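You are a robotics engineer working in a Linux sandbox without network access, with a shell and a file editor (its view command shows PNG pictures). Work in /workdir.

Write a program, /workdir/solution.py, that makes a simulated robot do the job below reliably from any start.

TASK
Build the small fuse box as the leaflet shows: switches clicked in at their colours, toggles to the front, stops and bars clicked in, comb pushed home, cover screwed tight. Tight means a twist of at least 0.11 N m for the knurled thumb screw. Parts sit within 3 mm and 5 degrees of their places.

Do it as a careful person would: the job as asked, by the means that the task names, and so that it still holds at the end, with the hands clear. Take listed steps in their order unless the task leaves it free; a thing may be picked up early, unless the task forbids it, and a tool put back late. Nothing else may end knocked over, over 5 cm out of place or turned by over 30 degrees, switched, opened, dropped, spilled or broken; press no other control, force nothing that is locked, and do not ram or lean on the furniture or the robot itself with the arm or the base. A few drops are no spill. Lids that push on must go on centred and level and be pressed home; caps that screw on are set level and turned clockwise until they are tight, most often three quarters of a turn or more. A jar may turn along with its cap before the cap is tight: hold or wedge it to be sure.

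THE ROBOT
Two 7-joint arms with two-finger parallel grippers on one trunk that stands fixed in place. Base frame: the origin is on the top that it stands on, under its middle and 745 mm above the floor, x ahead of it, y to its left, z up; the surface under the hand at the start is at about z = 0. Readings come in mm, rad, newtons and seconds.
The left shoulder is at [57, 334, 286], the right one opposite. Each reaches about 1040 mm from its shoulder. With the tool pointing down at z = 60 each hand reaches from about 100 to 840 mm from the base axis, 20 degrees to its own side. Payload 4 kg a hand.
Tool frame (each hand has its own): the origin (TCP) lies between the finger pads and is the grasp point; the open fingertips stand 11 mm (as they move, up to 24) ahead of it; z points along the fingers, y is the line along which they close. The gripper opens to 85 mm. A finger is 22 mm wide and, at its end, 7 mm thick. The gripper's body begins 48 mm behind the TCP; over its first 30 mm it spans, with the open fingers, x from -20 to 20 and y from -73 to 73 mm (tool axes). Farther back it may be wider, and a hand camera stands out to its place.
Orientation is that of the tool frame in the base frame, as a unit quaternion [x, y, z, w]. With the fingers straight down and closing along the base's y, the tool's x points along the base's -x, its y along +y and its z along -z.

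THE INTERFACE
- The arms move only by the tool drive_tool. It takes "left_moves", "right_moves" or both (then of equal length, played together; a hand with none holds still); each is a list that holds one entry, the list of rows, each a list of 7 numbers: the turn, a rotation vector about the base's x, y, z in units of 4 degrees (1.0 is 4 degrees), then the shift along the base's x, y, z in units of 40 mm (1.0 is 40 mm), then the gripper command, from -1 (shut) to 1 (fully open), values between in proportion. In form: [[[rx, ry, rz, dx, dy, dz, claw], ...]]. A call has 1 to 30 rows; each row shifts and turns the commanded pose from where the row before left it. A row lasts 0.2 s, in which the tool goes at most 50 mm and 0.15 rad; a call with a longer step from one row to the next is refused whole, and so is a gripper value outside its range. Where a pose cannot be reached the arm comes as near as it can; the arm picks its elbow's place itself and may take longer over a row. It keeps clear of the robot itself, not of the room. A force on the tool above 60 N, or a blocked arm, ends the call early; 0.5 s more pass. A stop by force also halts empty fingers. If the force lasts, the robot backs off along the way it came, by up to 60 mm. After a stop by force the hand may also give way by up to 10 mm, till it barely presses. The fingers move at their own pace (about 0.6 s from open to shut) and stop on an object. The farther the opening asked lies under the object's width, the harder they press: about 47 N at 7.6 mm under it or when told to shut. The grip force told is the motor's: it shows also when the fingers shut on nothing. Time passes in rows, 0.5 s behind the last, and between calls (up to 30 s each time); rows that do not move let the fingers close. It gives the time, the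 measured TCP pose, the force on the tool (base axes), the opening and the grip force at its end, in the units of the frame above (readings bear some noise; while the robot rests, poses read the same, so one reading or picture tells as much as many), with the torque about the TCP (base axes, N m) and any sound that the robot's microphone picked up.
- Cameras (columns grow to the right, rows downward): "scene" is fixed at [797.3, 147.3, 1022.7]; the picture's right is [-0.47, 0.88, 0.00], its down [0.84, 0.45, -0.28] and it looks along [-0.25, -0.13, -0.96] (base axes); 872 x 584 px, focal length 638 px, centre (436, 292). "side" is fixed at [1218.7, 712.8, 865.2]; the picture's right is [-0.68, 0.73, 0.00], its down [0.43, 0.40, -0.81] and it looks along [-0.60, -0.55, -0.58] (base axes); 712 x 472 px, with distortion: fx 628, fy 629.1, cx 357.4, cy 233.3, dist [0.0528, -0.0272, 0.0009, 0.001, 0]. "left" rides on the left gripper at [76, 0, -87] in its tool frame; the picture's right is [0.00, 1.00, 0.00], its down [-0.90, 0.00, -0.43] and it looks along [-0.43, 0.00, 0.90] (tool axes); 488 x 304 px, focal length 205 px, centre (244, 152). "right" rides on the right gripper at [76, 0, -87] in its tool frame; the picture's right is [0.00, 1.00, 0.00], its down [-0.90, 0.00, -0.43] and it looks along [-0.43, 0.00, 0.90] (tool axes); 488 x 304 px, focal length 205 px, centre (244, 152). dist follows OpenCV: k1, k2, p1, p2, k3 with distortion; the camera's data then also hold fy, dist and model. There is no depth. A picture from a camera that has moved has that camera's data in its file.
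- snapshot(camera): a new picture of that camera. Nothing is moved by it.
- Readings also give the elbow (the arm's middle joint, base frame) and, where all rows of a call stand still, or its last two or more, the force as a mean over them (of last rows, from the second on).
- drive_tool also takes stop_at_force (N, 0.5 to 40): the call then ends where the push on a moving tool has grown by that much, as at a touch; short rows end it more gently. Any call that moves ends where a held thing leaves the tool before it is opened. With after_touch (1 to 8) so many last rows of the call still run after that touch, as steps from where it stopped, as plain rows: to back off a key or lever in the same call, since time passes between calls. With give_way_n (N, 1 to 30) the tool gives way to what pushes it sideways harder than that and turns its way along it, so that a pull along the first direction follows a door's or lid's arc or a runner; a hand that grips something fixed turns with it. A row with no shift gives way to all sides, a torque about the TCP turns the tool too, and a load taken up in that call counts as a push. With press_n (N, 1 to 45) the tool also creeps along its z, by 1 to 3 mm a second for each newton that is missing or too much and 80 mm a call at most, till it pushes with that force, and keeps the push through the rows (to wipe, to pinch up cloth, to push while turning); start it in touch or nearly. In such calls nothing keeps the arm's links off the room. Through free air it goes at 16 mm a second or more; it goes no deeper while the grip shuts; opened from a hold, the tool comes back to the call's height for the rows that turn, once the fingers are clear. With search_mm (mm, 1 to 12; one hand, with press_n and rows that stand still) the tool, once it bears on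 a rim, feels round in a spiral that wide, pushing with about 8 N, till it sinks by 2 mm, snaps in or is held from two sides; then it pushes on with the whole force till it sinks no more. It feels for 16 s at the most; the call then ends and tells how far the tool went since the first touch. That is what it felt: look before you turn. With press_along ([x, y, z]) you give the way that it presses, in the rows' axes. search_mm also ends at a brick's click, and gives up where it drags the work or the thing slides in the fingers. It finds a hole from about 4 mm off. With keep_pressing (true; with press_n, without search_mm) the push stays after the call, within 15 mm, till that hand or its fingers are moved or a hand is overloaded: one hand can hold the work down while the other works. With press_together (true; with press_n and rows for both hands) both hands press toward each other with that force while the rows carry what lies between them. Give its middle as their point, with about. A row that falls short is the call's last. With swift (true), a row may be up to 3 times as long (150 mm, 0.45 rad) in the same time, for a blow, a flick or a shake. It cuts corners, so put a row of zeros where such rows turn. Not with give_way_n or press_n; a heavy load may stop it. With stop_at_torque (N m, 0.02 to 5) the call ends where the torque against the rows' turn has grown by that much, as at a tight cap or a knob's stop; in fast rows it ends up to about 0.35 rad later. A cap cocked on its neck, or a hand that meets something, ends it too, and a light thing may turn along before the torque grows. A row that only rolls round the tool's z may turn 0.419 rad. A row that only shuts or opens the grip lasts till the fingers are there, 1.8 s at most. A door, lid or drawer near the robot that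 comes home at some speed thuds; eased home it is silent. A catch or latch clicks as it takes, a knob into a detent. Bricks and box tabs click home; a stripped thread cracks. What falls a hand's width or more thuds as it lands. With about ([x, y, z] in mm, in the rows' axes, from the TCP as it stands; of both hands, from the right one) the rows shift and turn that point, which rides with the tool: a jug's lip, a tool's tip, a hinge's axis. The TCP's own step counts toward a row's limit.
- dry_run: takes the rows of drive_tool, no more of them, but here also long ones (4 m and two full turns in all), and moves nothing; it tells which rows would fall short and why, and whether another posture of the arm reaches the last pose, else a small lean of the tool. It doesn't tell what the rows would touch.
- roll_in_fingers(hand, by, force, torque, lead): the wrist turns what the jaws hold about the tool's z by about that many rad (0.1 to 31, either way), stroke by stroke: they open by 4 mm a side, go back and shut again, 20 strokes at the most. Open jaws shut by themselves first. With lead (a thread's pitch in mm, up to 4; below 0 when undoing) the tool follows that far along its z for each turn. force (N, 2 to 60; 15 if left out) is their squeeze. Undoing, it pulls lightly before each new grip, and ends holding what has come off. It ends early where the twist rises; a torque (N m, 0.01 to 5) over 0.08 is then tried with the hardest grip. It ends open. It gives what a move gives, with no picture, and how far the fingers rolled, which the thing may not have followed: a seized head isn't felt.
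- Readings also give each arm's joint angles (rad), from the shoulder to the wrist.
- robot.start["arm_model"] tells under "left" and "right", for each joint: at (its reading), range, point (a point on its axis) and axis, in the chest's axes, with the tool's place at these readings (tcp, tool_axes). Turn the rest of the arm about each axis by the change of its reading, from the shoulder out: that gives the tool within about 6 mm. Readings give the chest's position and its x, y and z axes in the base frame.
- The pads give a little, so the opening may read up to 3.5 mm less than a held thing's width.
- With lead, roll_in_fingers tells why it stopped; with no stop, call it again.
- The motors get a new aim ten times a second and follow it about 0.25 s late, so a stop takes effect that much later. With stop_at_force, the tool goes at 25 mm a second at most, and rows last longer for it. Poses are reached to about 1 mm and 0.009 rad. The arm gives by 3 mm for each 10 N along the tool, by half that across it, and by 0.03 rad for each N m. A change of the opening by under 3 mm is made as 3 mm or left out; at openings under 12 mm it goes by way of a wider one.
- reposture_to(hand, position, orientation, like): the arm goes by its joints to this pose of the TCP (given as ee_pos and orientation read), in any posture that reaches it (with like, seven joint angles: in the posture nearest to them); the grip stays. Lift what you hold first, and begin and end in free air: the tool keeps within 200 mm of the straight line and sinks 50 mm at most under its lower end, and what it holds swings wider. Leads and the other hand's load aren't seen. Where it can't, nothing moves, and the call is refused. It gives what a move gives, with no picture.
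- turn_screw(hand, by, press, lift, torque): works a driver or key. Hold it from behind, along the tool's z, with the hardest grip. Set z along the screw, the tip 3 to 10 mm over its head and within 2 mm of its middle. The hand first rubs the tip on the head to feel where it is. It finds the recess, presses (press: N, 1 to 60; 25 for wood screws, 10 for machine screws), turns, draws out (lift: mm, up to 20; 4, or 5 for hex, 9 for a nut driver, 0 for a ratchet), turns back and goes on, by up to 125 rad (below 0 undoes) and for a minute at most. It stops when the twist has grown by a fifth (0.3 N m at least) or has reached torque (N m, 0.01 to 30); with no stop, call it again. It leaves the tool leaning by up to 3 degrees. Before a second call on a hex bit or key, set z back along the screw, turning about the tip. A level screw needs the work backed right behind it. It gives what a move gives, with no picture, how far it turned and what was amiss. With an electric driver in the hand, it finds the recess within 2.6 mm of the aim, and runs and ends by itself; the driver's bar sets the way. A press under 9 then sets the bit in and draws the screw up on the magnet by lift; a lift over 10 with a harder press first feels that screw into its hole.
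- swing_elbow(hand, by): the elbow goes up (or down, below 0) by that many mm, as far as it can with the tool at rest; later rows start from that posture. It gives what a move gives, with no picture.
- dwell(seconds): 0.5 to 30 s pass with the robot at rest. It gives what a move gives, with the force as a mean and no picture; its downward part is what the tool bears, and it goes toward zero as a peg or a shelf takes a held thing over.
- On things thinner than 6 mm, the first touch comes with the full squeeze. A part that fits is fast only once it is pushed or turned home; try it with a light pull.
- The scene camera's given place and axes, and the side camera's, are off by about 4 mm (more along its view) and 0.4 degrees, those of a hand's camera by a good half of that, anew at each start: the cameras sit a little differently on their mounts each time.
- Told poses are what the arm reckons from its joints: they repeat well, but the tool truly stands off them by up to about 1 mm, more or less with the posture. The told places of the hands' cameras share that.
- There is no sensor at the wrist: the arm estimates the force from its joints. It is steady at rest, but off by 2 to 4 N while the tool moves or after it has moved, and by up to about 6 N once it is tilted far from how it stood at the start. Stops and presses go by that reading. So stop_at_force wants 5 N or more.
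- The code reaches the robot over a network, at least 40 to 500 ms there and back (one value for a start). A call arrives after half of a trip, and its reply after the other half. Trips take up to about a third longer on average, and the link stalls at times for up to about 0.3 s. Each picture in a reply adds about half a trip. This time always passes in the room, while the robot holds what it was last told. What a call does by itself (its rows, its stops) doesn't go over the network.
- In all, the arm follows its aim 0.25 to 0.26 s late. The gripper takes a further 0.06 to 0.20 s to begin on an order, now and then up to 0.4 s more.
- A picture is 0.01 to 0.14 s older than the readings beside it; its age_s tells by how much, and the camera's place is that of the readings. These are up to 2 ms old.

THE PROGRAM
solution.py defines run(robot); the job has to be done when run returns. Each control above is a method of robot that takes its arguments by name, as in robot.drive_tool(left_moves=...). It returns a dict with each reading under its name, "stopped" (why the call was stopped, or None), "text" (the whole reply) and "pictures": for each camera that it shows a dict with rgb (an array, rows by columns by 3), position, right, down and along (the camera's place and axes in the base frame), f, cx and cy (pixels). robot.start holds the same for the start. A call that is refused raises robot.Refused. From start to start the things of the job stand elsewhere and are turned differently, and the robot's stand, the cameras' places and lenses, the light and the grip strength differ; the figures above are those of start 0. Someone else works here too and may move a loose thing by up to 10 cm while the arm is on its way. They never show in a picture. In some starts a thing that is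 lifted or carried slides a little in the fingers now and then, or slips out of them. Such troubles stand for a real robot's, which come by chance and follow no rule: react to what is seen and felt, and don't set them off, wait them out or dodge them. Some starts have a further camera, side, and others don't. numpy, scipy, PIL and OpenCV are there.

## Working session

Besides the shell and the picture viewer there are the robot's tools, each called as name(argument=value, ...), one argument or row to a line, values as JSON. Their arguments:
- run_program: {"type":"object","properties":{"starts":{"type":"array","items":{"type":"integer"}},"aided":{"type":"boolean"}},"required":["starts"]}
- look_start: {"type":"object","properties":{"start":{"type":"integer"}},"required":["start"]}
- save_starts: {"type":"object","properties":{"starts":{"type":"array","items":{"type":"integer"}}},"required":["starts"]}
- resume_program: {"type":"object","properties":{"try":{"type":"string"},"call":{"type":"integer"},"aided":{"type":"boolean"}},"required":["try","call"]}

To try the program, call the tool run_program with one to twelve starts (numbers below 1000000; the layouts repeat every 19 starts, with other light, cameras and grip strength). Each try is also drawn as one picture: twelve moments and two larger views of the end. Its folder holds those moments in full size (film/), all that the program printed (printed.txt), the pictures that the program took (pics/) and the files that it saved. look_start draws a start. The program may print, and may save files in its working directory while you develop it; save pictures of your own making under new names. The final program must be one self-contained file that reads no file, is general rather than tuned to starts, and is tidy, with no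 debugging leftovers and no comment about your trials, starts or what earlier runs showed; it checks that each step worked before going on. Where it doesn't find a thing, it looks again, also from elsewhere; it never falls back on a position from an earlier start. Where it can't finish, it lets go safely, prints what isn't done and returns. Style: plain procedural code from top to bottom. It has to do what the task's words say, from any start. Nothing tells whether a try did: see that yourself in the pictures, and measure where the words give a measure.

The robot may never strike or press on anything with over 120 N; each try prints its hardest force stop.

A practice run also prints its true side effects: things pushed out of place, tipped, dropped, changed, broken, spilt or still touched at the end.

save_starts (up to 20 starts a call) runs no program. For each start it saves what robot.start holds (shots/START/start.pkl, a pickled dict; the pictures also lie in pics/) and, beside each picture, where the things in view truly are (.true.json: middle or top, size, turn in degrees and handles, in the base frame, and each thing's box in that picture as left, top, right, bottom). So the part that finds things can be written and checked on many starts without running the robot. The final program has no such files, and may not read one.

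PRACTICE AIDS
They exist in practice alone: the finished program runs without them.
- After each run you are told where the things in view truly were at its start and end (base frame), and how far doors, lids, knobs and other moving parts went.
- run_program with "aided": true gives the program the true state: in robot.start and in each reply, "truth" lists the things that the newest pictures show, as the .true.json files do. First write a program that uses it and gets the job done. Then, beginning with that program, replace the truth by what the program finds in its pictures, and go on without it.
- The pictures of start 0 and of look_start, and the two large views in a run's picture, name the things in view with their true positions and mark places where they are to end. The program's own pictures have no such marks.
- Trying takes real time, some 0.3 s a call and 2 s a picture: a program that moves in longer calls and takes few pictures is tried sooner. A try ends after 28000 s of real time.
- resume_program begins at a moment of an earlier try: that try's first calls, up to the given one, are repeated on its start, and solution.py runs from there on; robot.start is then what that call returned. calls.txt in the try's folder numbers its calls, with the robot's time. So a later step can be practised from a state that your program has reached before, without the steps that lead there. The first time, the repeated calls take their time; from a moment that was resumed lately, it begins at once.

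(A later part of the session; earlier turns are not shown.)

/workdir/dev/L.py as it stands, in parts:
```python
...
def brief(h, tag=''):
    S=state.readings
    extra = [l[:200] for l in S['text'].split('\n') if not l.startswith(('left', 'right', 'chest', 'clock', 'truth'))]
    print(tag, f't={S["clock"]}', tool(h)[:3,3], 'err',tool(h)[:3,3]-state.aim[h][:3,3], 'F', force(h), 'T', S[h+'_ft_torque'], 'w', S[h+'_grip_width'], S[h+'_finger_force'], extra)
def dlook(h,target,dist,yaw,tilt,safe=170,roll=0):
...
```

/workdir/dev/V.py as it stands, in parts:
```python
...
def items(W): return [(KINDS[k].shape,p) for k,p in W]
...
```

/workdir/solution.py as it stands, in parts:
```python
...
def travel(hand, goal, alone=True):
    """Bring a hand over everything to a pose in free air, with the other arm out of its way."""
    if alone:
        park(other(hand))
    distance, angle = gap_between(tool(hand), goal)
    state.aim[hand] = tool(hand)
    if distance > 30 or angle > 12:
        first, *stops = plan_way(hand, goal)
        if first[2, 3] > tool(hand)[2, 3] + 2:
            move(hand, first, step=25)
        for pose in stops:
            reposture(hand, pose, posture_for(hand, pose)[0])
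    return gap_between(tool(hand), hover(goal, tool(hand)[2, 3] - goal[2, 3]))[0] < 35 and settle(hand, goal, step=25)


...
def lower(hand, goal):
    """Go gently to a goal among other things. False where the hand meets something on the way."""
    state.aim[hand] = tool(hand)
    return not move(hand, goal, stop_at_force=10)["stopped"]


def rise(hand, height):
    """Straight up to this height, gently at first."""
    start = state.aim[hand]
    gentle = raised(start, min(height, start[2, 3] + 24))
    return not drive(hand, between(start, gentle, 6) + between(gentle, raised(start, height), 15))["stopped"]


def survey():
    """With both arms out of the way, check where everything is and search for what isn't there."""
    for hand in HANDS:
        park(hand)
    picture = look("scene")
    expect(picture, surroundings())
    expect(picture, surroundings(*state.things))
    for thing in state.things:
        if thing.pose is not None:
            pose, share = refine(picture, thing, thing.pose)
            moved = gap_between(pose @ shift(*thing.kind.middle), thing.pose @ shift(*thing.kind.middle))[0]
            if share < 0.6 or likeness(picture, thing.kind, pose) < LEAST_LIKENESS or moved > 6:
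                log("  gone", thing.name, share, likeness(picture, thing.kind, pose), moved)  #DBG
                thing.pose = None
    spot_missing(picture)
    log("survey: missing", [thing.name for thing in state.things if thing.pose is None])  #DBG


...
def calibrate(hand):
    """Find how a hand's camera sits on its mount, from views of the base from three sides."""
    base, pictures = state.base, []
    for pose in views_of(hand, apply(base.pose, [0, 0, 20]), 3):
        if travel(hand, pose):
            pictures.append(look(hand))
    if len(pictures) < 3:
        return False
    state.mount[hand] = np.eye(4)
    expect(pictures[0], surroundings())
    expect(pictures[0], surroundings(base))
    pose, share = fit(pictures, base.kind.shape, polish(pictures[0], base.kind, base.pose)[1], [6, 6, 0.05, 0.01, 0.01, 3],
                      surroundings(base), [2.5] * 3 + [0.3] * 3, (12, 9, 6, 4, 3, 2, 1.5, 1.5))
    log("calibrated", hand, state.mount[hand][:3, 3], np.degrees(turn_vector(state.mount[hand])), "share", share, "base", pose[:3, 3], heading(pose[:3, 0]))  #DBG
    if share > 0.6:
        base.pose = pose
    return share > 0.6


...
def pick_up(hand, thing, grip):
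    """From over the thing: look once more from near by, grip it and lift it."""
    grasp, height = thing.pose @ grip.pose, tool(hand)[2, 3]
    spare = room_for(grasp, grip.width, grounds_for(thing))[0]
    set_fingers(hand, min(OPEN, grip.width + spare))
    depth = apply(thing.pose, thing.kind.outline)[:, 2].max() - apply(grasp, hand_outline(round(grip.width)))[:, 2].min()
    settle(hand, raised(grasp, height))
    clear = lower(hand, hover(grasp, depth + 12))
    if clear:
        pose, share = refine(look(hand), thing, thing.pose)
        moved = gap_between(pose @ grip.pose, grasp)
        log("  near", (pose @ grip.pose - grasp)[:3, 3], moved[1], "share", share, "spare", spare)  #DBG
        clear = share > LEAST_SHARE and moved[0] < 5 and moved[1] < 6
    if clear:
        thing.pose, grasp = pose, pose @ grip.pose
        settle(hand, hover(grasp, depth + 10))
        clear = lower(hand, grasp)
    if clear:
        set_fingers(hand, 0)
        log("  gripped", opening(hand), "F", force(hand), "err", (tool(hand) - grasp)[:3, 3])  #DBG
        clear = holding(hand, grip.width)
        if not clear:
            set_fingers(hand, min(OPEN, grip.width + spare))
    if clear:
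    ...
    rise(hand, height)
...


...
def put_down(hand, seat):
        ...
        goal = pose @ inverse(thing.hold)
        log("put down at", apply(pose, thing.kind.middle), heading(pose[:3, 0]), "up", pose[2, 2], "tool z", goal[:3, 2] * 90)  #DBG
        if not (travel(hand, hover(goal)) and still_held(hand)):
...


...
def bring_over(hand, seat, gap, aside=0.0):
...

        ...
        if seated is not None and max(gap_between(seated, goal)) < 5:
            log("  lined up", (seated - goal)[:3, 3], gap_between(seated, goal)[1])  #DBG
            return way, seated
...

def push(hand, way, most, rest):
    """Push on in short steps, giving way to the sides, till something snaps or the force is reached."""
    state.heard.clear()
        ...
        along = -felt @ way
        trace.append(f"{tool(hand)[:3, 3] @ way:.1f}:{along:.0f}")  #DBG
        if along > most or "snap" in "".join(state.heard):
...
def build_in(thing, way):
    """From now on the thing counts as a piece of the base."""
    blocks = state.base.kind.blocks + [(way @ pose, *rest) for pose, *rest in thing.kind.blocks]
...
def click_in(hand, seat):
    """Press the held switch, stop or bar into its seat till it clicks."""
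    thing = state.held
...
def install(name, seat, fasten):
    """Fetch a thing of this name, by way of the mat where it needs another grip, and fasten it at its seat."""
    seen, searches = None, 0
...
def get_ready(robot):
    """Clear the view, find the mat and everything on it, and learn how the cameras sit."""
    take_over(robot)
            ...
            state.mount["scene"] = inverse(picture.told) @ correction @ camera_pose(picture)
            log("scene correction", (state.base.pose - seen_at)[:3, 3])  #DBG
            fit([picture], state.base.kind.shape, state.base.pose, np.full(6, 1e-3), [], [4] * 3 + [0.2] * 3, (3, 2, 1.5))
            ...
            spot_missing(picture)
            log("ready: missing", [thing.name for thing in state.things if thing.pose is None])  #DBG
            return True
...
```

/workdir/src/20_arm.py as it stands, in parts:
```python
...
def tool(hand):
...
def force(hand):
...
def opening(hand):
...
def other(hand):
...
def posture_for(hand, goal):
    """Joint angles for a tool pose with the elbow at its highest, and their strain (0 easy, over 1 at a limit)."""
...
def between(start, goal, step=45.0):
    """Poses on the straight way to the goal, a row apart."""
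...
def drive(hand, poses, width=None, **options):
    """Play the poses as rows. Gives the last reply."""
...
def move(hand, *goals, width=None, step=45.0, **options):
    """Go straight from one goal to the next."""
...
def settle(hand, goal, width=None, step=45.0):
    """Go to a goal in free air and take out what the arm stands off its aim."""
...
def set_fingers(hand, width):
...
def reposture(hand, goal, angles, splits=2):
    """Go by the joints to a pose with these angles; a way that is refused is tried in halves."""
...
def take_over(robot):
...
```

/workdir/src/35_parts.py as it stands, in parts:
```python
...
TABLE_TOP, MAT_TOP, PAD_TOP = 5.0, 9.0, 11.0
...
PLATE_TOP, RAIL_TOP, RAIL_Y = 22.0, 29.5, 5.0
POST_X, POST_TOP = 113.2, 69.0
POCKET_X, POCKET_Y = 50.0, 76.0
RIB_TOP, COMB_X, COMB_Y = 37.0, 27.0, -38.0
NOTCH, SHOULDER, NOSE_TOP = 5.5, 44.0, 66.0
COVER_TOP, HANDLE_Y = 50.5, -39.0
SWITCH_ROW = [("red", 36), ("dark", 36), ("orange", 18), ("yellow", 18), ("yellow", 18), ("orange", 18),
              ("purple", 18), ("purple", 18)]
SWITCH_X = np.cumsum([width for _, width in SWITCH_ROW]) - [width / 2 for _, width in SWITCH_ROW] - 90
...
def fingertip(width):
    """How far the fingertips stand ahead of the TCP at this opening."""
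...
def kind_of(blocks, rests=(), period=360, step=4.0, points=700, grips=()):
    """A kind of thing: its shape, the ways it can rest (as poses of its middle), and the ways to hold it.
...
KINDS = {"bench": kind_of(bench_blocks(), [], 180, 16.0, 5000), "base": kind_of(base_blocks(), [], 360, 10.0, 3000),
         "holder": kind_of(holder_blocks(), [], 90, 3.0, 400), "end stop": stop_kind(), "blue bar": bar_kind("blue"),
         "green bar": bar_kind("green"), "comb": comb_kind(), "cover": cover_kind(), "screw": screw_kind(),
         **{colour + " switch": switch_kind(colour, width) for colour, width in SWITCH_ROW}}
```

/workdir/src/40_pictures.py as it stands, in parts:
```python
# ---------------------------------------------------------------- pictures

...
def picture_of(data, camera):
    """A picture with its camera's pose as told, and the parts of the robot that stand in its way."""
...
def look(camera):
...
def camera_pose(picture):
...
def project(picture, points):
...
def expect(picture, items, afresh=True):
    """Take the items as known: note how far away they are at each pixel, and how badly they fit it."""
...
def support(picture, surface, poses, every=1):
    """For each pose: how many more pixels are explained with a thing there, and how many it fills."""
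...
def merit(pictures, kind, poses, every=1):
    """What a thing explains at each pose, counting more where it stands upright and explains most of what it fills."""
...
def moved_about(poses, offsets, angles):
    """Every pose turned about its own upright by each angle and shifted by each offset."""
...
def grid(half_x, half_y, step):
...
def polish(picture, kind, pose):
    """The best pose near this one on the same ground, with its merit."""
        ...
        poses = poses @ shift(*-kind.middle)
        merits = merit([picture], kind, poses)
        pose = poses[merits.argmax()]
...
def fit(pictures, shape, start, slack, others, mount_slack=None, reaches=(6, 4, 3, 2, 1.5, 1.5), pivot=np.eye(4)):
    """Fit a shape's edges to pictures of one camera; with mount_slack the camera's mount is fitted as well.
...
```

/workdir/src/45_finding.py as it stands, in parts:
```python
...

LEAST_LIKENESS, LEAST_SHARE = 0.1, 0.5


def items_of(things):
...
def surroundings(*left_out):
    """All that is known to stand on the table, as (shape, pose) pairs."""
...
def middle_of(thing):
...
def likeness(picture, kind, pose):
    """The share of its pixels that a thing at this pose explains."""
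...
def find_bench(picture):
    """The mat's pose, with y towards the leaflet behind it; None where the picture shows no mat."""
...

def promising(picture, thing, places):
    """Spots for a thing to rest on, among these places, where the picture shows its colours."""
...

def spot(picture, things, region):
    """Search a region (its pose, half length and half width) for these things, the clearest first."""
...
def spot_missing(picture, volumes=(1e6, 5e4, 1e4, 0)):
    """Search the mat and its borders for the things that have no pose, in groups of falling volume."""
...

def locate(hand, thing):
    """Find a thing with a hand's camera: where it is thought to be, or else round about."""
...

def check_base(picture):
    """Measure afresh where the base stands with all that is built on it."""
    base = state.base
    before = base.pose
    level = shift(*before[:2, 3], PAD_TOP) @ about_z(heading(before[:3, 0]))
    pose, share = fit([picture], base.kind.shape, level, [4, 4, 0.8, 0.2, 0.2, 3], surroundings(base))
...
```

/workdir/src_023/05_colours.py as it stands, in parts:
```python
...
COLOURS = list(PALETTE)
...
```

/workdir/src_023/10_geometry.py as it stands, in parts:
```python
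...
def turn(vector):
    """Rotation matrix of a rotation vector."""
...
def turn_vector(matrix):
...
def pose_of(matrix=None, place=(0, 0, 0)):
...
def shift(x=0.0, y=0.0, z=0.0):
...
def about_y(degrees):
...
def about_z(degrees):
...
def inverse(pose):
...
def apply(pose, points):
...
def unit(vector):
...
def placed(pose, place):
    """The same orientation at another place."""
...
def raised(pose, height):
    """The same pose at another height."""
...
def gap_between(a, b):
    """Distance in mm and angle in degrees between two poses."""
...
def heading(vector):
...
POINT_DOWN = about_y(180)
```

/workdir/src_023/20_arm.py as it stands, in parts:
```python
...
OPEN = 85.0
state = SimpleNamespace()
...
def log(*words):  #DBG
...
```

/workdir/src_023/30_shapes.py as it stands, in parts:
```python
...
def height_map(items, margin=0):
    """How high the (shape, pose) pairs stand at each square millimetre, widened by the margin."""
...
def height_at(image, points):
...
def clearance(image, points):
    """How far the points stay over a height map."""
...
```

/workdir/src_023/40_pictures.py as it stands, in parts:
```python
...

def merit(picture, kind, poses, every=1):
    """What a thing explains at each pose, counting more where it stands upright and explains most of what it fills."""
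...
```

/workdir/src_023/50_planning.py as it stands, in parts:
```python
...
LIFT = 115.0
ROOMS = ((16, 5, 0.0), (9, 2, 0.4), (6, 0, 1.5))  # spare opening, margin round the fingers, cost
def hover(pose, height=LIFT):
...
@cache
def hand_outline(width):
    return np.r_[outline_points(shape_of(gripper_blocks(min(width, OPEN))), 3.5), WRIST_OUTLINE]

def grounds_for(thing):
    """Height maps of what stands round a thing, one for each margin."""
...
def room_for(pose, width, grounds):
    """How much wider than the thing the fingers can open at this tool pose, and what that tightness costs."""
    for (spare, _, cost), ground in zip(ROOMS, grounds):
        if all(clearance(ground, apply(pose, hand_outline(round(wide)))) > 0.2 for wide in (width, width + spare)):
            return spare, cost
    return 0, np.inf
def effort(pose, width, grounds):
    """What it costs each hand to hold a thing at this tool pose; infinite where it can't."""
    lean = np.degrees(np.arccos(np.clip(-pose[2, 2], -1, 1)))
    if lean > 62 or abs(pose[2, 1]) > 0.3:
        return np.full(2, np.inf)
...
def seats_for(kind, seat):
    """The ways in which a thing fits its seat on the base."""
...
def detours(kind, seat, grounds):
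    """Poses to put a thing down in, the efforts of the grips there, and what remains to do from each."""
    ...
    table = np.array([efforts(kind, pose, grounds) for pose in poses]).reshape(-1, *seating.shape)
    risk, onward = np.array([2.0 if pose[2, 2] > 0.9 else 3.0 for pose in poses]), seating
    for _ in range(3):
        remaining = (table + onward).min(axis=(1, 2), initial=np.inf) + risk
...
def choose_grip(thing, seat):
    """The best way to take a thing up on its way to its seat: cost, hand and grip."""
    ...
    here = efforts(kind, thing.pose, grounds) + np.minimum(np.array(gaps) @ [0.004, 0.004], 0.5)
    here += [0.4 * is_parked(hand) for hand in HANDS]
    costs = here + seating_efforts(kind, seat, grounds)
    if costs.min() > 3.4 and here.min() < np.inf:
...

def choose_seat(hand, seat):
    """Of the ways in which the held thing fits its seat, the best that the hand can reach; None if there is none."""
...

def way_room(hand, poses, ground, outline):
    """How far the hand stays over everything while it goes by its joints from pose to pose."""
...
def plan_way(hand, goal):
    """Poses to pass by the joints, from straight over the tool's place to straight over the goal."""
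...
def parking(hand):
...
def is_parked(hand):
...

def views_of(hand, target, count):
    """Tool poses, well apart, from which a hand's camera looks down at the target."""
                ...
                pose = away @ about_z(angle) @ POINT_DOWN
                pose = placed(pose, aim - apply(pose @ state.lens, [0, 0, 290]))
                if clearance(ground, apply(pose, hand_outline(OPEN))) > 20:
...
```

```bash
cd /workdir && python - <<'E'
def sub(f,a,b,n=1):
    t=open(f).read()
    assert t.count(a)>=1,(f,a)
    open(f,'w').write(t.replace(a,b) if n==0 else t.replace(a,b,n))
def cut(f,start,end,new):
    t=open(f).read()
    i=t.index(start); j=t.index(end,i) if end else len(t)
    open(f,'w').write(t[:i]+new+t[j:])
f='src/40_pictures.py'
sub(f,'merit(picture, kind','merit([picture], kind',0) if 'merit(picture, kind' in open(f).read() else None
f='src/45_finding.py'
sub(f,'merit(picture, kind','merit([picture], kind',0) if 'merit(picture, kind' in open(f).read() else None
cut(f,'def promising(','def spot(','''def lose(thing):
    """Give up a thing's pose, but remember where it was."""
    if thing.pose is not None:
        thing.last = middle_of(thing)
    thing.pose, thing.views = None, []


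def shown(picture, kind, points, size):
    """Round each point: the share of pixels that nothing known explains and that have the colours of this kind."""
    pixels = project(picture, points).astype(int)
    inside = ((pixels >= 0) & (pixels < picture.size)).all(axis=1)
    blur = int(size * picture.focal / np.linalg.norm(points.mean(axis=0) - picture.told[:3, 3])) + 3
    tones = np.unique(kind.shape.colours)
    image = picture.known - picture.misfit[np.r_[tones, tones + len(COLOURS)]].min(axis=0) > 10
    image = cv2.blur(np.float32(image).reshape(picture.size[::-1]), (blur, blur))
    return image[(pixels * inside[:, None])[:, 1], (pixels * inside[:, None])[:, 0]] * inside


def promising(picture, kind, places):
    """Spots for a thing to rest on, among these places on the mat or table, where the picture shows its colours."""
    floors = surroundings(*[thing for thing in state.things if kind.big or not thing.kind.big])
    spots = np.c_[places, np.maximum(height_at(height_map(floors), places), TABLE_TOP)]
    return spots[(shown(picture, kind, spots + [0, 0, kind.size.min() / 2], kind.size.min()) > 0.3)
                 & (spots[:, 2] < PAD_TOP + 1)]


def refine(picture, thing, pose):
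    """Fit a resting thing to the picture's edges, from this guess. Gives the pose and the share of edges seen.

    A thing that lies askew is fitted together with its earlier views.
    """
    level, others = inverse(pose) @ shift(*apply(pose, thing.kind.middle)), surroundings(thing)
    if thing.views:
        pose = fit([picture, *thing.views], thing.kind.shape, pose, [2] * 6, others, None, (3, 2, 1.5), level)[0]
        return pose, fit([picture], thing.kind.shape, pose, [0.5] * 6, others, None, (2, 1.5), level)[1]
    return fit([picture], thing.kind.shape, pose, [5, 5, 0.3, 0.2, 0.2, 6], others, pivot=level,
               reaches=(6, 4, 3, 2, 1.5, 1.5) if picture.camera in HANDS else (3, 2, 1.5))


''')
sub(f,'promising(picture, thing, places)','promising(picture, thing.kind, places)')
cut(f,'def locate(','def check_base(','''def heights_over(ground, outline, poses):
    """For each pose, how far the outline stays over the ground."""
    points = np.float32(outline) @ poses[:, :3, :3].transpose(0, 2, 1) + poses[:, None, :3, 3]
    return (points[..., 2] - height_at(ground, points.reshape(-1, 3)).reshape(points.shape[:2])).min(axis=1)


def tumbled_guesses(pictures, kind, place, ground):
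    """Poses, any way up, of a thing's middle near this place where all pictures show its colours."""
    places = grid(170, 170, 1.5 * kind.step) + place[:2]
    floor = np.maximum(height_at(cv2.erode(ground, np.ones((15, 15), np.uint8)), places), TABLE_TOP)
    points = np.concatenate([np.c_[places, floor + height] for height in
                             np.arange(kind.size.min() / 2, kind.size.max() / 2 + 25, 1.5 * kind.step)])
    scores = sum(np.sqrt(shown(picture, kind, points, size)) for picture in pictures for size in np.sort(kind.size)[1:])
    middles = []
    for _ in range(10):
        middles.append(points[scores.argmax()])
        scores[np.linalg.norm(points - middles[-1], axis=1) < 0.3 * kind.size.max()] = 0
    turns = [about_z(angle) @ placed(rest, 0) for rest in kind.rests for angle in range(0, 360, 10)]
    return moved_about([*turns, *ANY_WAY_UP], np.array(middles), [0])


def climb(pictures, kind, poses, ground):
    """From these poses of a thing's middle, the few different ones that fit pictures and ground best."""
    random, back, outline = np.random.default_rng(0), np.float32(shift(*-kind.middle)), kind.outline[::3]

    def worth(tried, every):
        resting = np.exp(-(heights_over(ground, outline, tried @ back) / 5) ** 2) if every < 8 else 1
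        return merit(pictures, kind, tried @ back, every) * (0.5 + 0.5 * resting)

    poses = poses[np.argsort(-worth(poses, len(kind.surface.areas) // 60 + 8))[:600]]
    for count, every, scales in ((40, 5, np.linspace(1, 0.3, 14)), (6, 1, np.linspace(0.5, 0.1, 14))):
        waiting, poses = poses[np.argsort(-worth(poses, every))], []
        while len(waiting) and len(poses) < count:
            poses.append(waiting[0])
            waiting = waiting[np.abs(waiting - waiting[0]).__truediv__([0.35] * 3 + [3 * kind.step]).max(axis=(1, 2)) > 1]
        poses = np.array(poses)
        for scale in scales:
            steps = random.normal(size=(24, 6)) * scale * np.r_[0, np.ones(23)][:, None]
            tried = np.repeat(poses[:, None], 24, axis=1)
            tried[..., :3, :3] = Rotation.from_rotvec(0.17 * steps[:, 3:]).as_matrix() @ tried[..., :3, :3]
            tried[..., :3, 3] += kind.step * steps[:, :3]
            best = worth(tried.reshape(-1, 4, 4), every).reshape(-1, 24).argmax(axis=1)
            poses = tried[np.arange(len(poses)), best]
    return [pose_of(turn(turn_vector(pose)), pose[:3, 3]) @ shift(*-kind.middle) for pose in poses]


def spot_tumbled(pictures, thing, place):
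    """Search round a place, in pictures from several sides, for a thing that may lie any way up and on anything."""
    kind, others = thing.kind, surroundings(thing)
    ground, found = height_map(others), []
    for guess in climb(pictures, kind, tumbled_guesses(pictures, kind, place, ground), ground):
        pose, share = fit(pictures, kind.shape, guess, [3, 3, 3, 6, 6, 6], others, pivot=shift(*kind.middle))
        like = np.mean([likeness(picture, kind, pose) for picture in pictures])
        log("  tumbled", thing.name, apply(pose, kind.middle), "z row", pose[2, :3] * 10, "share", share, "like", like, "over", clearance(ground, apply(pose, kind.outline)))  #DBG
        if share > LEAST_SHARE and like > 0:
            found.append((share + like, pose))
    if found:
        pose = max(found, key=lambda pair: pair[0])[1]
        thing.pose, thing.views = pose, pictures
        axis = np.abs(pose[2, :3]).argmax()
        if abs(pose[2, axis]) > 0.996 and apply(pose, kind.outline)[:, 2].min() < PAD_TOP + 2:
            level = pose_of(turn(np.cross(pose[:3, axis], [0, 0, pose[2, axis]])) @ pose[:3, :3], middle_of(thing))
            thing.pose, thing.views = level @ shift(*-kind.middle), []
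            thing.pose[2, 3] -= apply(thing.pose, kind.outline)[:, 2].min() - max(
                TABLE_TOP, height_at(height_map([(KINDS["bench"].shape, state.bench)]), level[None, :3, 3])[0])
        for picture in pictures:
            expect(picture, items_of([thing]), afresh=False)


def locate(hand, thing):
    """Find a thing with a hand's camera: where it is thought to be, or else round about."""
    picture, frame = look(hand), shift(*middle_of(thing))
    if thing.views:
        thing.pose, share = refine(picture, thing, thing.pose)
        log("  askew", middle_of(thing), "share", share)  #DBG
        if share > LEAST_SHARE:
            return True
    lose(thing)
    expect(picture, surroundings())
    for reach in (5 * thing.kind.step, 130):
        if thing.pose is None:
            spot(picture, [thing], (frame, reach, reach))
    if thing.name == "screw":
        spot(picture, [one for one in state.things if one.name == "holder" and one.pose is None], (frame, 90, 90))
    return thing.pose is not None


def check_hold(picture):
    """Measure how the held thing sits, as it may slide down or swing in the fingers. False where it isn't seen."""
    thing, here, others = state.held, tool(state.held.hand), surroundings()
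    down, pads = -here[2, :3] * [1, 0, 1], shift(z=fingertip(thing.grip.width) - 8)
    slides = [shift(*depth * down) for depth in range(0, 19, 3)]

    def fitted(change, slack):
        guess = here @ change @ thing.taken
        return fit([picture], thing.kind.shape, guess, slack, others, None, (3, 2, 1.5, 1.5), inverse(guess) @ here @ pads)

    fits = [fitted(slide, [0.25, 0.3, 0.8, 0.25, 0.3, 0.3]) for slide in slides]
    pose, share = fits[np.argmax([share - 0.02 * number for number, (_, share) in enumerate(fits)])]
    shares = np.array([share for _, share in fits]) * 100  #DBG
    if share < 0.62:
        expect(picture, others)
        changes = np.array([slide @ shift(x=x) @ pads @ about_y(angle) @ inverse(pads)
                            for slide in slides for x in (0, -3, 3, -7, 7) for angle in np.arange(-60, 61, 2.5)])
        gains = support(picture, thing.kind.surface, here @ changes @ thing.taken, 3)[0]
        swung = [fitted(change, [1.5, 0.3, 1.5, 0.25, 3, 0.3]) for change in (changes[gains.argmax()], np.eye(4))]
        log("  swung?", swung[0][1], swung[1][1])  #DBG
        pose, share = max([(pose, share + 0.15), *swung], key=lambda pair: pair[1])
    change = inverse(here) @ pose @ inverse(thing.taken)  #DBG
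    log("  hold", change[:3, 3], np.degrees(turn_vector(change)), "share", share, shares.astype(int), "w", opening(thing.hand))  #DBG
    if share > LEAST_SHARE:
        thing.hold = inverse(here) @ pose
    return share > LEAST_SHARE


''')
sub(f,'''    base = state.base
    before = base.pose
''','''    base, before = state.base, state.base.pose
    if state.held:
        picture.hand.append((state.held.kind.shape, tool(state.held.hand) @ state.held.hold))
''')
sub(f,'LEAST_LIKENESS, LEAST_SHARE = 0.1, 0.5\n','LEAST_LIKENESS, LEAST_SHARE = 0.1, 0.5\nANY_WAY_UP = [pose_of(matrix) for matrix in Rotation.random(1200, 0).as_matrix()]\n')
sub(f,'''            waiting = waiting[np.abs(waiting - waiting[0]).__truediv__([0.35] * 3 + [3 * kind.step]).max(axis=(1, 2)) > 1]''','''            waiting = waiting[(np.abs(waiting - waiting[0]) > [0.35, 0.35, 0.35, 3 * kind.step]).any(axis=(1, 2))]''')

f='src/50_planning.py'
sub(f,'''@cache
def hand_outline''','''def backed_off(pose, distance):
    """The tool pose drawn back as steeply upward as it can without moving along the fingers' closing line."""
    return shift(*distance * unit([0, 0, 1] - pose[2, 1] * pose[:3, 1])) @ pose


@cache
def hand_outline''')
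sub(f,'''        if all(clearance(ground, apply(pose, hand_outline(round(wide)))) > 0.2 for wide in (width, width + spare)):
''','''        tests = [(pose, width), (pose, width + spare)] + [(backed_off(pose, 25), width + spare)] * int(abs(pose[2, 1]) > 0.1)
        if all(clearance(ground, apply(place, hand_outline(round(wide)))) > 0.2 for place, wide in tests):
''')
sub(f,'abs(pose[2, 1]) > 0.3:','abs(pose[2, 1]) > 0.6:')
sub(f,'''    risk, onward = np.array([2.0 if pose[2, 2] > 0.9 else 3.0 for pose in poses]), seating
''','''    upright = 7.0 if kind is KINDS["screw"] else 2.0
    risk, onward = np.array([upright if pose[2, 2] > 0.9 else 3.0 for pose in poses]), seating
''')
sub(f,'''    here += [0.4 * is_parked(hand) for hand in HANDS]
''','''    here += [[0.4 * is_parked(hand) + 0.6 * sum(grip is one for one in thing.failed) for hand in HANDS]
             for grip in kind.grips]
''')
cut(f,'def choose_seat(','def way_room(','''def rough_grip(thing):
    """The tool's pose in the held thing's frame; a slide or a slight swing since it was gripped is left out."""
    return thing.grip.pose if gap_between(inverse(thing.hold), thing.grip.pose)[1] < 6 else inverse(thing.hold)


def choose_seat(hand, seat):
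    """Of the ways in which the held thing fits its seat, the best that the hand can reach; None if there is none."""
    thing, ways = state.held, seats_for(state.held.kind, seat)
    grounds, poses = grounds_for(thing)[-1:] * len(ROOMS), [state.base.pose @ way @ rough_grip(thing) for way in ways]
    costs = [effort(pose, thing.grip.width, grounds)[HANDS.index(hand)] + 0.002 * gap_between(pose, tool(hand))[1]
             for pose in poses]
    return ways[np.argmin(costs)] if min(costs) < np.inf and thing.grip.seats else None


def choose_rest(hand, seat):
    """Where to put the held thing down so as to take it up better: its pose and the tool's."""
    thing, grounds = state.held, grounds_for(state.held)
    poses, _, remaining = detours(thing.kind, seat, grounds)
    for grip in (rough_grip(thing), thing.grip.pose):
        costs = [effort(pose @ grip, thing.grip.width, grounds)[HANDS.index(hand)] + min(rest, 30)
                 for pose, rest in zip(poses, remaining)]
        if min(costs, default=np.inf) < np.inf:
            return poses[np.argmin(costs)], poses[np.argmin(costs)] @ grip
    return thing.origin, thing.origin @ thing.grip.pose


''')
sub(f,'def views_of(hand, target, count):','def views_of(hand, target, count, distance):')
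sub(f,'[0, 0, 290]','[0, 0, distance]')
E
cat > src/60_handling.py <<'E'
# ---------------------------------------------------------------- moving about and looking round

DOWN = np.array([0.0, 0.0, -1.0])


def travel(hand, goal, alone=True):
    """Bring a hand over everything to a pose in free air, with the other arm out of its way."""
    if alone:
        park(other(hand))
    distance, angle = gap_between(tool(hand), goal)
    state.aim[hand] = tool(hand)
    if distance > 30 or angle > 12:
        first, *stops = plan_way(hand, goal)
        if first[2, 3] > tool(hand)[2, 3] + 2:
            move(hand, first, step=25)
        for pose in stops:
            reposture(hand, pose, posture_for(hand, pose)[0])
            if state.held and CHANCE.random() < TEST.get("drop_way", 0): test_drop(hand)  #DBG
    return gap_between(tool(hand), hover(goal, tool(hand)[2, 3] - goal[2, 3]))[0] < 35 and settle(hand, goal, step=25)


def test_drop(hand):  #DBG
    log("  TEST DROP", state.held.name)  #DBG
    thing, state.held = state.held, None  #DBG
    settle(hand, shift(*CHANCE.normal(size=2) * TEST.get("scatter", 25)) @ tool(hand))  #DBG
    drive(hand, [shift(*CHANCE.normal(size=2) * 12) @ state.aim[hand]], min(OPEN, thing.grip.width + 20))  #DBG
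    state.held = thing  #DBG
    raise Dropped  #DBG
#DBG
#DBG
def park(hand):
    if not is_parked(hand):
        travel(hand, parking(hand), alone=False)


def lower(hand, goal):
    """Go gently to a goal among other things. False where the hand meets something on the way."""
    state.aim[hand] = tool(hand)
    return not move(hand, goal, stop_at_force=10)["stopped"]


def rise(hand, height):
    """Straight up to this height, gently at first."""
    start = state.aim[hand]
    gentle = raised(start, min(height, start[2, 3] + 24))
    drive(hand, between(start, gentle, 6) + between(gentle, raised(start, height), 15))


def survey():
    """With both arms out of the way, check where everything is and search for what isn't there."""
    for hand in HANDS:
        park(hand)
    picture = look("scene")
    expect(picture, surroundings())
    check_base(picture, trusted=False)
    expect(picture, surroundings(*state.things[1:]))
    for thing in state.things[1:]:
        if thing.pose is not None:
            pose, share = refine(picture, thing, thing.pose)
            moved = gap_between(pose @ shift(*thing.kind.middle), thing.pose @ shift(*thing.kind.middle))[0]
            if share < LEAST_SHARE or likeness(picture, thing.kind, pose) < 0.03 or moved > 6:
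                log("  gone", thing.name, share, likeness(picture, thing.kind, pose), moved)  #DBG
                lose(thing)
    spot_missing(picture)
    log("survey: missing", [thing.name for thing in state.things if thing.pose is None])  #DBG


def inspect(place, things):
    """Search round a place for these things with a hand's camera, from three sides."""
    hand = min(HANDS, key=lambda hand: np.linalg.norm(state.arms[hand].shoulder - place) + 100 * is_parked(hand))
    park(other(hand))
    set_fingers(hand, OPEN)
    pictures = [look(hand) for pose in views_of(hand, np.r_[place[:2], 30], 3, 260) if travel(hand, pose)]
    log("inspect", place, [thing.name for thing in things], len(pictures))  #DBG
    for picture in pictures:
        expect(picture, surroundings())
    for thing in things if len(pictures) > 1 else ():
        spot_tumbled(pictures, thing, place)


def search(name, thorough):
    """Look for what has gone from its place: from afar, then where it was last seen, and if need be all over."""
    survey()
    missing = [thing for thing in state.things if thing.pose is None and thing.name != "holder"]
    places = [thing.last for thing in missing if thing.last is not None]
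    while places:
        place = places[0]
        inspect(place, [thing for thing in missing if thing.pose is None and thing.last is not None
                        and np.linalg.norm((thing.last - place)[:2]) < 100])
        places = [one for one in places if np.linalg.norm((one - place)[:2]) >= 100]
    for x in (0, -280, 280) if thorough else ():
        wanted = [thing for thing in missing if thing.pose is None and thing.name == name]
        if wanted:
            inspect(apply(state.bench, [x, 0, 0]), wanted)


def calibrate(hand):
    """Find how a hand's camera sits on its mount, from views of the base from three sides."""
    base = state.base
    pictures = [look(hand) for pose in views_of(hand, apply(base.pose, [0, 0, 20]), 3, 290) if travel(hand, pose)]
    if len(pictures) < 3:
        return False
    state.mount[hand] = np.eye(4)
    expect(pictures[0], surroundings())
    expect(pictures[0], surroundings(base))
    pose, share = fit(pictures, base.kind.shape, polish(pictures[0], base.kind, base.pose)[1], [6, 6, 0.05, 0.01, 0.01, 3],
                      surroundings(base), [2.5] * 3 + [0.3] * 3, (12, 9, 6, 4, 3, 2, 1.5, 1.5))
    log("calibrated", hand, state.mount[hand][:3, 3], np.degrees(turn_vector(state.mount[hand])), "share", share, "base", pose[:3, 3], heading(pose[:3, 0]))  #DBG
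    if share > 0.6:
        base.pose = pose
    return share > 0.6


# ---------------------------------------------------------------- taking up and putting down

def let_go(pose):
    """Open the fingers just wide enough and draw the hand up. The thing is then at this pose."""
    thing, hand, state.held = state.held, state.held.hand, None
    spare = room_for(tool(hand), thing.grip.width, grounds_for(thing))[0]
    set_fingers(hand, min(OPEN, max(thing.grip.width, opening(hand)) + max(spare, 6)))
    thing.pose = pose
    rise(hand, tool(hand)[2, 3] + LIFT)


def pick_up(hand, thing, grip):
    """From over the thing: look once more from near by, grip it and lift it."""
    grasp, height = thing.pose @ grip.pose, tool(hand)[2, 3]
    wide = min(OPEN, grip.width + room_for(grasp, grip.width, grounds_for(thing))[0])
    set_fingers(hand, wide)
    depth = apply(thing.pose, thing.kind.outline)[:, 2].max() - apply(grasp, hand_outline(round(grip.width)))[:, 2].min()
    settle(hand, raised(backed_off(grasp, depth + 12), height))
    clear = lower(hand, backed_off(grasp, depth + 12))
    if clear:
        pose, share = refine(look(hand), thing, thing.pose)
        moved = gap_between(pose @ grip.pose, grasp)
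        log("  near", (pose @ grip.pose - grasp)[:3, 3], moved[1], "share", share, "wide", wide)  #DBG
        clear = share > LEAST_SHARE and moved[0] < 6 and moved[1] < 6
    if clear:
        thing.pose, grasp = pose, pose @ grip.pose
        settle(hand, backed_off(grasp, depth + 10))
        clear = lower(hand, grasp) and gap_between(tool(hand), grasp)[0] < 2.5
        reached = tool(hand)
        if not clear: log("  blocked", (reached - grasp)[:3, 3], force(hand))  #DBG
    if clear:
        set_fingers(hand, 0)
        log("  gripped", opening(hand), "F", force(hand), "err", (tool(hand) - grasp)[:3, 3])  #DBG
        clear = grip.width - 5 < opening(hand) < grip.width + 3
        if not clear:
            set_fingers(hand, wide)
    if not clear:
        thing.failed.append(grip)
        move(hand, backed_off(state.aim[hand], 10), step=6)
        rise(hand, height)
        return False
    slid = (inverse(grasp) @ tool(hand))[:3, 3] * [1, 0, 1]
    thing.origin, thing.hand, thing.grip, thing.failed = thing.pose, hand, grip, []
    thing.hold = thing.taken = inverse(grip.pose @ shift(*slid))
    lose(thing)
    state.held = thing
    state.heard.clear()
    rise(hand, height)
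    return True


def put_down(seat):
    """Set the held thing down on a free part of the mat, so that it can be taken up better."""
    thing, hand = state.held, state.held.hand
    pose, goal = choose_rest(hand, seat)
    log("put down at", apply(pose, thing.kind.middle), heading(pose[:3, 0]), "z row", pose[2, :3], "tool z", goal[:3, 2] * 90)  #DBG
    travel(hand, hover(goal))
    check_hold(look(hand))
    lowest = [apply(place, thing.kind.outline)[:, 2].min() for place in (pose, goal @ thing.hold)]
    lower(hand, hover(goal, np.clip(lowest[0] - lowest[1], -2, 25) - 1.5))
    let_go(placed(pose, pose[:3, 3] + (apply(tool(hand) @ thing.hold, thing.kind.middle)
                                       - apply(pose, thing.kind.middle)) * [1, 1, 0]))


def after_drop():
    """Note where the held thing was lost, and draw the hand out."""
    thing, hand, state.held = state.held, state.held.hand, None
    thing.last = apply(tool(hand) @ thing.hold, thing.kind.middle)
    log("DROPPED", thing.name, thing.last, "kit", apply(inverse(state.base.pose), thing.last), state.heard)  #DBG
    state.aim[hand] = tool(hand)
    rise(hand, max(tool(hand)[2, 3], 190))


# ---------------------------------------------------------------- fastening

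def seated_tool(way):
    """The tool pose that has the held thing in its seat."""
    return state.base.pose @ way @ inverse(state.held.hold)


def bring_over(seat, gap, aside=0.0):
    """Bring the held thing down to this gap over its seat, so far aside along the rail. Gives the way it fits, or None."""
    hand = state.held.hand
    for _ in range(3):
        way = choose_seat(hand, seat)
        if way is None or not travel(hand, hover(seated_tool(way))):
            break
        if CHANCE.random() < TEST.get("drop_seat", 0): test_drop(hand)  #DBG
        planned, picture = seated_tool(way), look(hand)
        if not (check_hold(picture) and check_base(picture)):
            break
        goal = seated_tool(way)
        if gap_between(goal, planned)[0] > 20 or gap_between(goal, planned)[1] > 5:
            continue
        offset = shift(*aside * state.base.pose[:3, 0])
        settle(hand, offset @ raised(goal, tool(hand)[2, 3]))
        if lower(hand, offset @ hover(goal, gap)) and check_base(look(hand)):
            log("  lined up", (seated_tool(way) - goal)[:3, 3], gap_between(seated_tool(way), goal)[1])  #DBG
            if max(gap_between(seated_tool(way), goal)) < 4:
                return way
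        rise(hand, goal[2, 3] + LIFT)
    return None


def has_snapped():
    return "snap" in "".join(state.heard)


def push(hand, way, most, rest):
    """Push on in short steps, giving way to the sides, till something snaps or the force is reached."""
    trace = []  #DBG
    for _ in range(14):
        felt = force(hand) - rest
        along = -felt @ way
        trace.append(f"{tool(hand)[:3, 3] @ way:.1f}:{along:.0f}")  #DBG
        if along > most or has_snapped():
            break
        if move(hand, shift(*(4 * way + 0.25 * (felt + along * way) * (along > 6))) @ state.aim[hand])["stopped"]:
            break
    log("  push", *trace, state.heard, felt)  #DBG
    move(hand, tool(hand))


def feel_in(seated, rim):
    """Lower the held thing past a rim so far over its seat; where it lands on the rim, try again round about."""
    hand = state.held.hand
    for x, y in sorted(grid(1.4, 1.4, 0.7), key=np.linalg.norm)[:21]:
        aim = shift(*state.base.pose[:3, :2] @ [x, y]) @ seated
        settle(hand, hover(aim, rim + 4))
        move(hand, hover(aim, rim - 4.5), step=3)
        log("  feel", x, y, (tool(hand) - seated)[:3, 3], force(hand))  #DBG
        if tool(hand)[2, 3] < seated[2, 3] + rim - 3:
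            lower(hand, hover(aim, -2))
            log("  felt in", (tool(hand) - seated)[:3, 3], force(hand))  #DBG
            return tool(hand)[2, 3] < seated[2, 3] + 3.5
        move(hand, hover(aim, rim + 4))
    return False


def build_in(thing, way):
    """From now on the thing counts as a piece of the base."""
    blocks = state.base.kind.blocks + [(way @ pose, *rest) for pose, *rest in thing.kind.blocks]
    state.base.kind = kind_of(blocks, [], 360, 10.0, 4000)
    surface = state.base.kind.surface
    tops = height_at(height_map([(state.base.kind.shape, np.eye(4))]), surface.places + 2 * surface.normals)
    state.base.kind.surface = SimpleNamespace(**{key: column[surface.places[:, 2] > tops - 1]
                                                 for key, column in vars(surface).items()})
    state.things = [one for one in state.things if one is not thing]
    state.built.append((thing.name, way))  #DBG


def sits_at(hand, thing, way, tolerance=2.0):
    """Check in pictures, from where the hand is or else from other sides, that a thing sits at its seat."""
    for view in range(3):
        if view and not all(travel(hand, pose) for pose in views_of(hand, middle_of(thing), 2, 240)[view - 1:view]):
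            continue
        picture, thing.pose = look(hand), state.base.pose @ way
        if check_base(picture):
            seated = state.base.pose @ way
            thing.pose, share = fit([picture], thing.kind.shape, seated, [2, 2, 0.4, 0.5, 0.5, 2], surroundings(thing),
                                    pivot=shift(*thing.kind.middle))
            distance, angle = gap_between(thing.pose, seated)
            log("  sits", (inverse(seated) @ thing.pose)[:3, 3], angle, "share", share)  #DBG
            if share > LEAST_SHARE and distance < tolerance and angle < 4:
                return True
    return False


def click_in(seat):
    """Press the held switch, stop or bar into its seat till it clicks."""
    thing, hand = state.held, state.held.hand
    aside = 0.0 if "bar" in thing.name else 2.5 * (np.sign(seat[0, 3]) if "stop" in thing.name else 1)
    for attempt in range(3):
        way = bring_over(seat, 12, aside)
        if way is None:
            return False
        seated = shift(*0.1 * aside * state.base.pose[:3, 0]) @ seated_tool(way)
        settle(hand, hover(seated, 10))
        rest = force(hand)
        lower(hand, hover(seated, 1))
        log("  down", (tool(hand) - seated)[:3, 3], force(hand) - rest)  #DBG
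        if tool(hand)[2, 3] < seated[2, 3] + 4:
            push(hand, DOWN, 44 + 4 * attempt, rest)
        if has_snapped() or not lower(hand, hover(tool(hand), 15)):
            let_go(state.base.pose @ way)
            thing.fast = True
            return sits_at(hand, thing, way)
        rise(hand, seated[2, 3] + LIFT)
    return False


def slide_in(seat):
    """Lay the held comb on its ribs and push it home."""
    thing, hand = state.held, state.held.hand
    way = bring_over(shift(y=-20) @ seat, 12)
    if way is None:
        return False
    settle(hand, hover(seated_tool(way), 10))
    lower(hand, hover(seated_tool(way), -1.5))
    let_go(state.base.pose @ way)
    if not sits_at(hand, thing, way, 4):
        return False
    set_fingers(hand, 0)
    poses = [state.base.pose @ shift(COMB_X + 2.5, COMB_Y - 22.5, RIB_TOP + 2.5) @ about_z(angle) @ POINT_DOWN
             @ shift(z=-fingertip(0)) for angle in (90, -90)]
    home, way = min(poses, key=lambda pose: posture_for(hand, pose)[1] + gap_between(pose, tool(hand))[1] / 300), state.base.pose[:3, 1]
    start = shift(*-28 * way) @ home
    if not (travel(hand, hover(start)) and lower(hand, start)):
        rise(hand, home[2, 3] + LIFT)
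        return False
    log("COMB READY")  #DBG
    look(hand)  #DBG
    settle(hand, start)
    move(hand, shift(*0.5 * way) @ home, step=3)
    log("  comb", (tool(hand) - home)[:3, 3], force(hand), state.heard)  #DBG
    move(hand, shift(*-6 * way) @ home)
    rise(hand, home[2, 3] + LIFT)
    return sits_at(hand, thing, seat)


def put_on(seat):
    """Lower the held cover over the switches."""
    thing, hand, rim = state.held, state.held.hand, RAIL_TOP - NOTCH + NOSE_TOP - PLATE_TOP - COVER_TOP + 2.5
    for _ in range(3):
        way = bring_over(seat, rim + 14)
        if way is None:
            return False
        seated = seated_tool(way)
        if feel_in(seated, rim):
            let_go(state.base.pose @ way)
            return sits_at(hand, thing, way)
        rise(hand, seated[2, 3] + LIFT)
    return False


def tighten(hand, grasp):
    """Turn the screw between the open fingers clockwise, stroke by stroke, till they slip on it. False if they never do."""
    twists = []
    for _ in range(60):
        set_fingers(hand, 0)
        if not 17 < opening(hand) < 26:
            break
        drive(hand, [hover(grasp, -1) @ about_z(angle) for angle in (-10, 10, 30)])
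        lag = 30 - np.degrees(turn_vector(inverse(grasp) @ tool(hand))[2])
        twists.append((state.readings[hand + "_ft_torque"][2] + lag / 2.2) / 2)
        log("  stroke", len(twists), state.readings[hand + "_ft_torque"][2], lag, force(hand), opening(hand))  #DBG
        grasp = shift(*0.08 * force(hand)[:2]) @ grasp
        set_fingers(hand, 28)
        if len(twists) > 12 and np.mean(twists[-3:]) > np.median(twists[:-3]) + 0.16:
            return True
        drive(hand, [grasp @ about_z(angle) for angle in (10, -10, -30)])
    set_fingers(hand, 28)
    return False


def screw_in(seat):
    """Drop the held screw into its hole in the cover and turn it tight."""
    thing, hand, start = state.held, state.held.hand, shift(z=THREAD) @ seat
    for _ in range(3):
        way = bring_over(start, SCREW_DROP + 8)
        if way is None:
            return False
        seated = seated_tool(way)
        if feel_in(seated, SCREW_DROP):
            break
        rise(hand, seated[2, 3] + LIFT)
    else:
        return False
    let_go(state.base.pose @ way)
    grasps = [(hand_now, state.base.pose @ seat @ shift(z=15) @ about_z(flip) @ POINT_DOWN @ shift(z=-fingertip(22)))
              for hand_now in HANDS for flip in (0, 180)]
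    hand, grasp = min(grasps, key=lambda pair: 0.4 * is_parked(pair[0]) + gap_between(pair[1], tool(pair[0]))[1] / 500
                      + max(posture_for(pair[0], pair[1] @ about_z(angle))[1] for angle in range(-30, 31, 15)))
    set_fingers(hand, 28)
    if not (travel(hand, hover(grasp, 60)) and sits_at(hand, thing, start)):
        return False
    grasp = shift(*(thing.pose - grasp)[:2, 3]) @ grasp
    tight = travel(hand, hover(grasp, 60)) and settle(hand, hover(grasp, 28)) and lower(hand, grasp)
    tight = tight and settle(hand, grasp @ about_z(-30)) and tighten(hand, grasp)
    move(hand, grasp)
    rise(hand, grasp[2, 3] + 60)
    return tight and sits_at(hand, thing, seat)


def is_at(thing, seat):
    return any(max(gap_between(thing.pose, state.base.pose @ way)) < 4 for way in seats_for(thing.kind, seat))


def install(name, seat, fasten):
    """Fetch a thing of this name, by way of the mat where it needs another grip, and fasten it at its seat."""
    seen, chosen, searches = None, None, 0
    log("=====", name, "cpu", time.process_time(), "MB", resource.getrusage(resource.RUSAGE_SELF).ru_maxrss // 1000)  #DBG
    for _ in range(80):
        things = [thing for thing in state.things if thing.name == name and thing.pose is not None]
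        things = [thing for thing in things if thing is chosen] or things
        if things and things[0].fast and is_at(things[0], seat):
            build_in(things[0], seat)
            return True
        plans = [(*choose_grip(thing, seat), thing) for thing in things]
        cost, hand, grip, thing = min(plans, key=lambda plan: plan[0], default=(np.inf, None, None, None))
        if cost == np.inf:
            log("no plan", len(things))  #DBG
            searches += 1
            if searches > 3:
                break
            for thing in things:
                lose(thing)
            search(name, searches > 1)
            continue
        above = hover(thing.pose @ grip.pose)
        distance, angle = gap_between(tool(hand), above)
        log("plan", hand, "cost", cost, "grip", grip.width, grip.seats, "tool", above[:3, 3], heading(above[:3, 0]), "lean", np.degrees(np.arccos(-above[2, 2] * 0.999999)))  #DBG
        if seen is not thing or distance > 30 or angle > 15:
            seen = thing if travel(hand, above) and locate(hand, thing) else None
            continue
        seen, chosen = None, thing
        try:
            if pick_up(hand, thing, grip):
                searches = 0
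                if check_hold(look(hand)) and fasten(seat):
                    build_in(thing, seat)
                    return True
                if state.held:
                    put_down(seat)
                    continue
            place = middle_of(thing)
            lose(thing)
            inspect(place, [thing])
        except Dropped:
            after_drop()
            thing.fast = has_snapped()
            search(name, False)
    return False
E
cat > src/70_job.py <<'E'
# ---------------------------------------------------------------- the job

STEPS = [*[(colour + " switch", shift(x, RAIL_Y, RAIL_TOP - NOTCH), click_in)
           for (colour, _), x in zip(SWITCH_ROW, SWITCH_X)],
         *[("end stop", shift(94.4 * end, RAIL_Y, RAIL_TOP - NOTCH), click_in) for end in (-1, 1)],
         ("blue bar", shift(-POCKET_X, POCKET_Y, PLATE_TOP), click_in),
         ("green bar", shift(POCKET_X, POCKET_Y, PLATE_TOP), click_in),
         ("comb", shift(COMB_X, COMB_Y, RIB_TOP), slide_in),
         ("cover", shift(0, 0, PLATE_TOP), put_on),
         *[("screw", shift(POST_X * end, RAIL_Y, PLATE_TOP + COVER_TOP - 12), screw_in) for end in (-1, 1)]]


def get_ready(robot):
    """Clear the view, find the mat and everything on it, and learn how the cameras sit."""
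    take_over(robot)
    state.lens = inverse(tool("left")) @ picture_of(robot.start["pictures"]["left"], "left").told
    state.mount, state.mat_tones = {camera: np.eye(4) for camera in ("scene", *HANDS)}, {}
    state.things = [SimpleNamespace(name=name, kind=KINDS[name], pose=None, last=None, views=[], failed=[], fast=False)
                    for name in ["base", *[name for name, _, _ in STEPS], "holder", "holder"]]
    state.base = state.things[0]
    for hand in HANDS:
        reposture(hand, parking(hand), posture_for(hand, parking(hand))[0])
    for _ in range(3):
        picture = look("scene")
        state.bench = find_bench(picture)
        if state.bench is None:
            continue
        for thing in state.things:
            thing.pose = None
        spot_missing(picture, [1e6])
        seen_at = state.base.pose
        if seen_at is not None and all(calibrate(hand) for hand in HANDS[::-1]):
            correction = state.base.pose @ inverse(seen_at)
            state.mount["scene"] = inverse(picture.told) @ correction @ camera_pose(picture)
            log("scene correction", (state.base.pose - seen_at)[:3, 3])  #DBG
            fit([picture], state.base.kind.shape, state.base.pose, np.full(6, 1e-3), [], [4] * 3 + [0.2] * 3, (3, 2, 1.5))
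            state.bench = find_bench(picture)
            for thing in state.things[1:]:
                thing.pose = None
            spot_missing(picture)
            log("ready: missing", [thing.name for thing in state.things if thing.pose is None])  #DBG
            return True
    return False


def run(robot):
    if "resume" in TEST:  #DBG
        exec(open("/workdir/dev/resume.py").read(), globals())  #DBG
        return resume(robot)  #DBG
    done = 0
    if get_ready(robot):
        while done < len(STEPS) and install(*STEPS[done]):
            done += 1
    for hand in HANDS:
        park(hand)
    log("END", done, "cpu", time.process_time())  #DBG
    look("scene")  #DBG
    print("Not done: " + ", ".join(name for name, _, _ in STEPS[done:]) if done < len(STEPS) else "The fuse box is built.")
E
python - <<'E'
def sub(f,a,b,n=1):
    t=open(f).read()
    assert t.count(a)>=1,(f,a)
    open(f,'w').write(t.replace(a,b) if n==0 else t.replace(a,b,n))
sub('/workdir/src/35_parts.py','COVER_TOP, HANDLE_Y = 50.5, -39.0\n','COVER_TOP, HANDLE_Y = 50.5, -39.0\nSCREW_DROP, THREAD = 6.8, 5.2\n')
t=open('/workdir/src/45_finding.py').read()
print(t[t.index('def check_base'):])
E
```

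```text
def check_base(picture):
    """Measure afresh where the base stands with all that is built on it."""
    base, before = state.base, state.base.pose
    if state.held:
        picture.hand.append((state.held.kind.shape, tool(state.held.hand) @ state.held.hold))
    level = shift(*before[:2, 3], PAD_TOP) @ about_z(heading(before[:3, 0]))
    pose, share = fit([picture], base.kind.shape, level, [4, 4, 0.8, 0.2, 0.2, 3], surroundings(base))
    change = inverse(before) @ pose  #DBG
    log("  base", change[:3, 3], np.degrees(turn_vector(change)), "share", share)  #DBG
    base.pose = pose if share > 0.6 else None
    if base.pose is None:
        expect(picture, surroundings())
        spot(picture, [base], (level, 120, 120))
    found = base.pose is not None
    base.pose = base.pose if found else before
    return found
```

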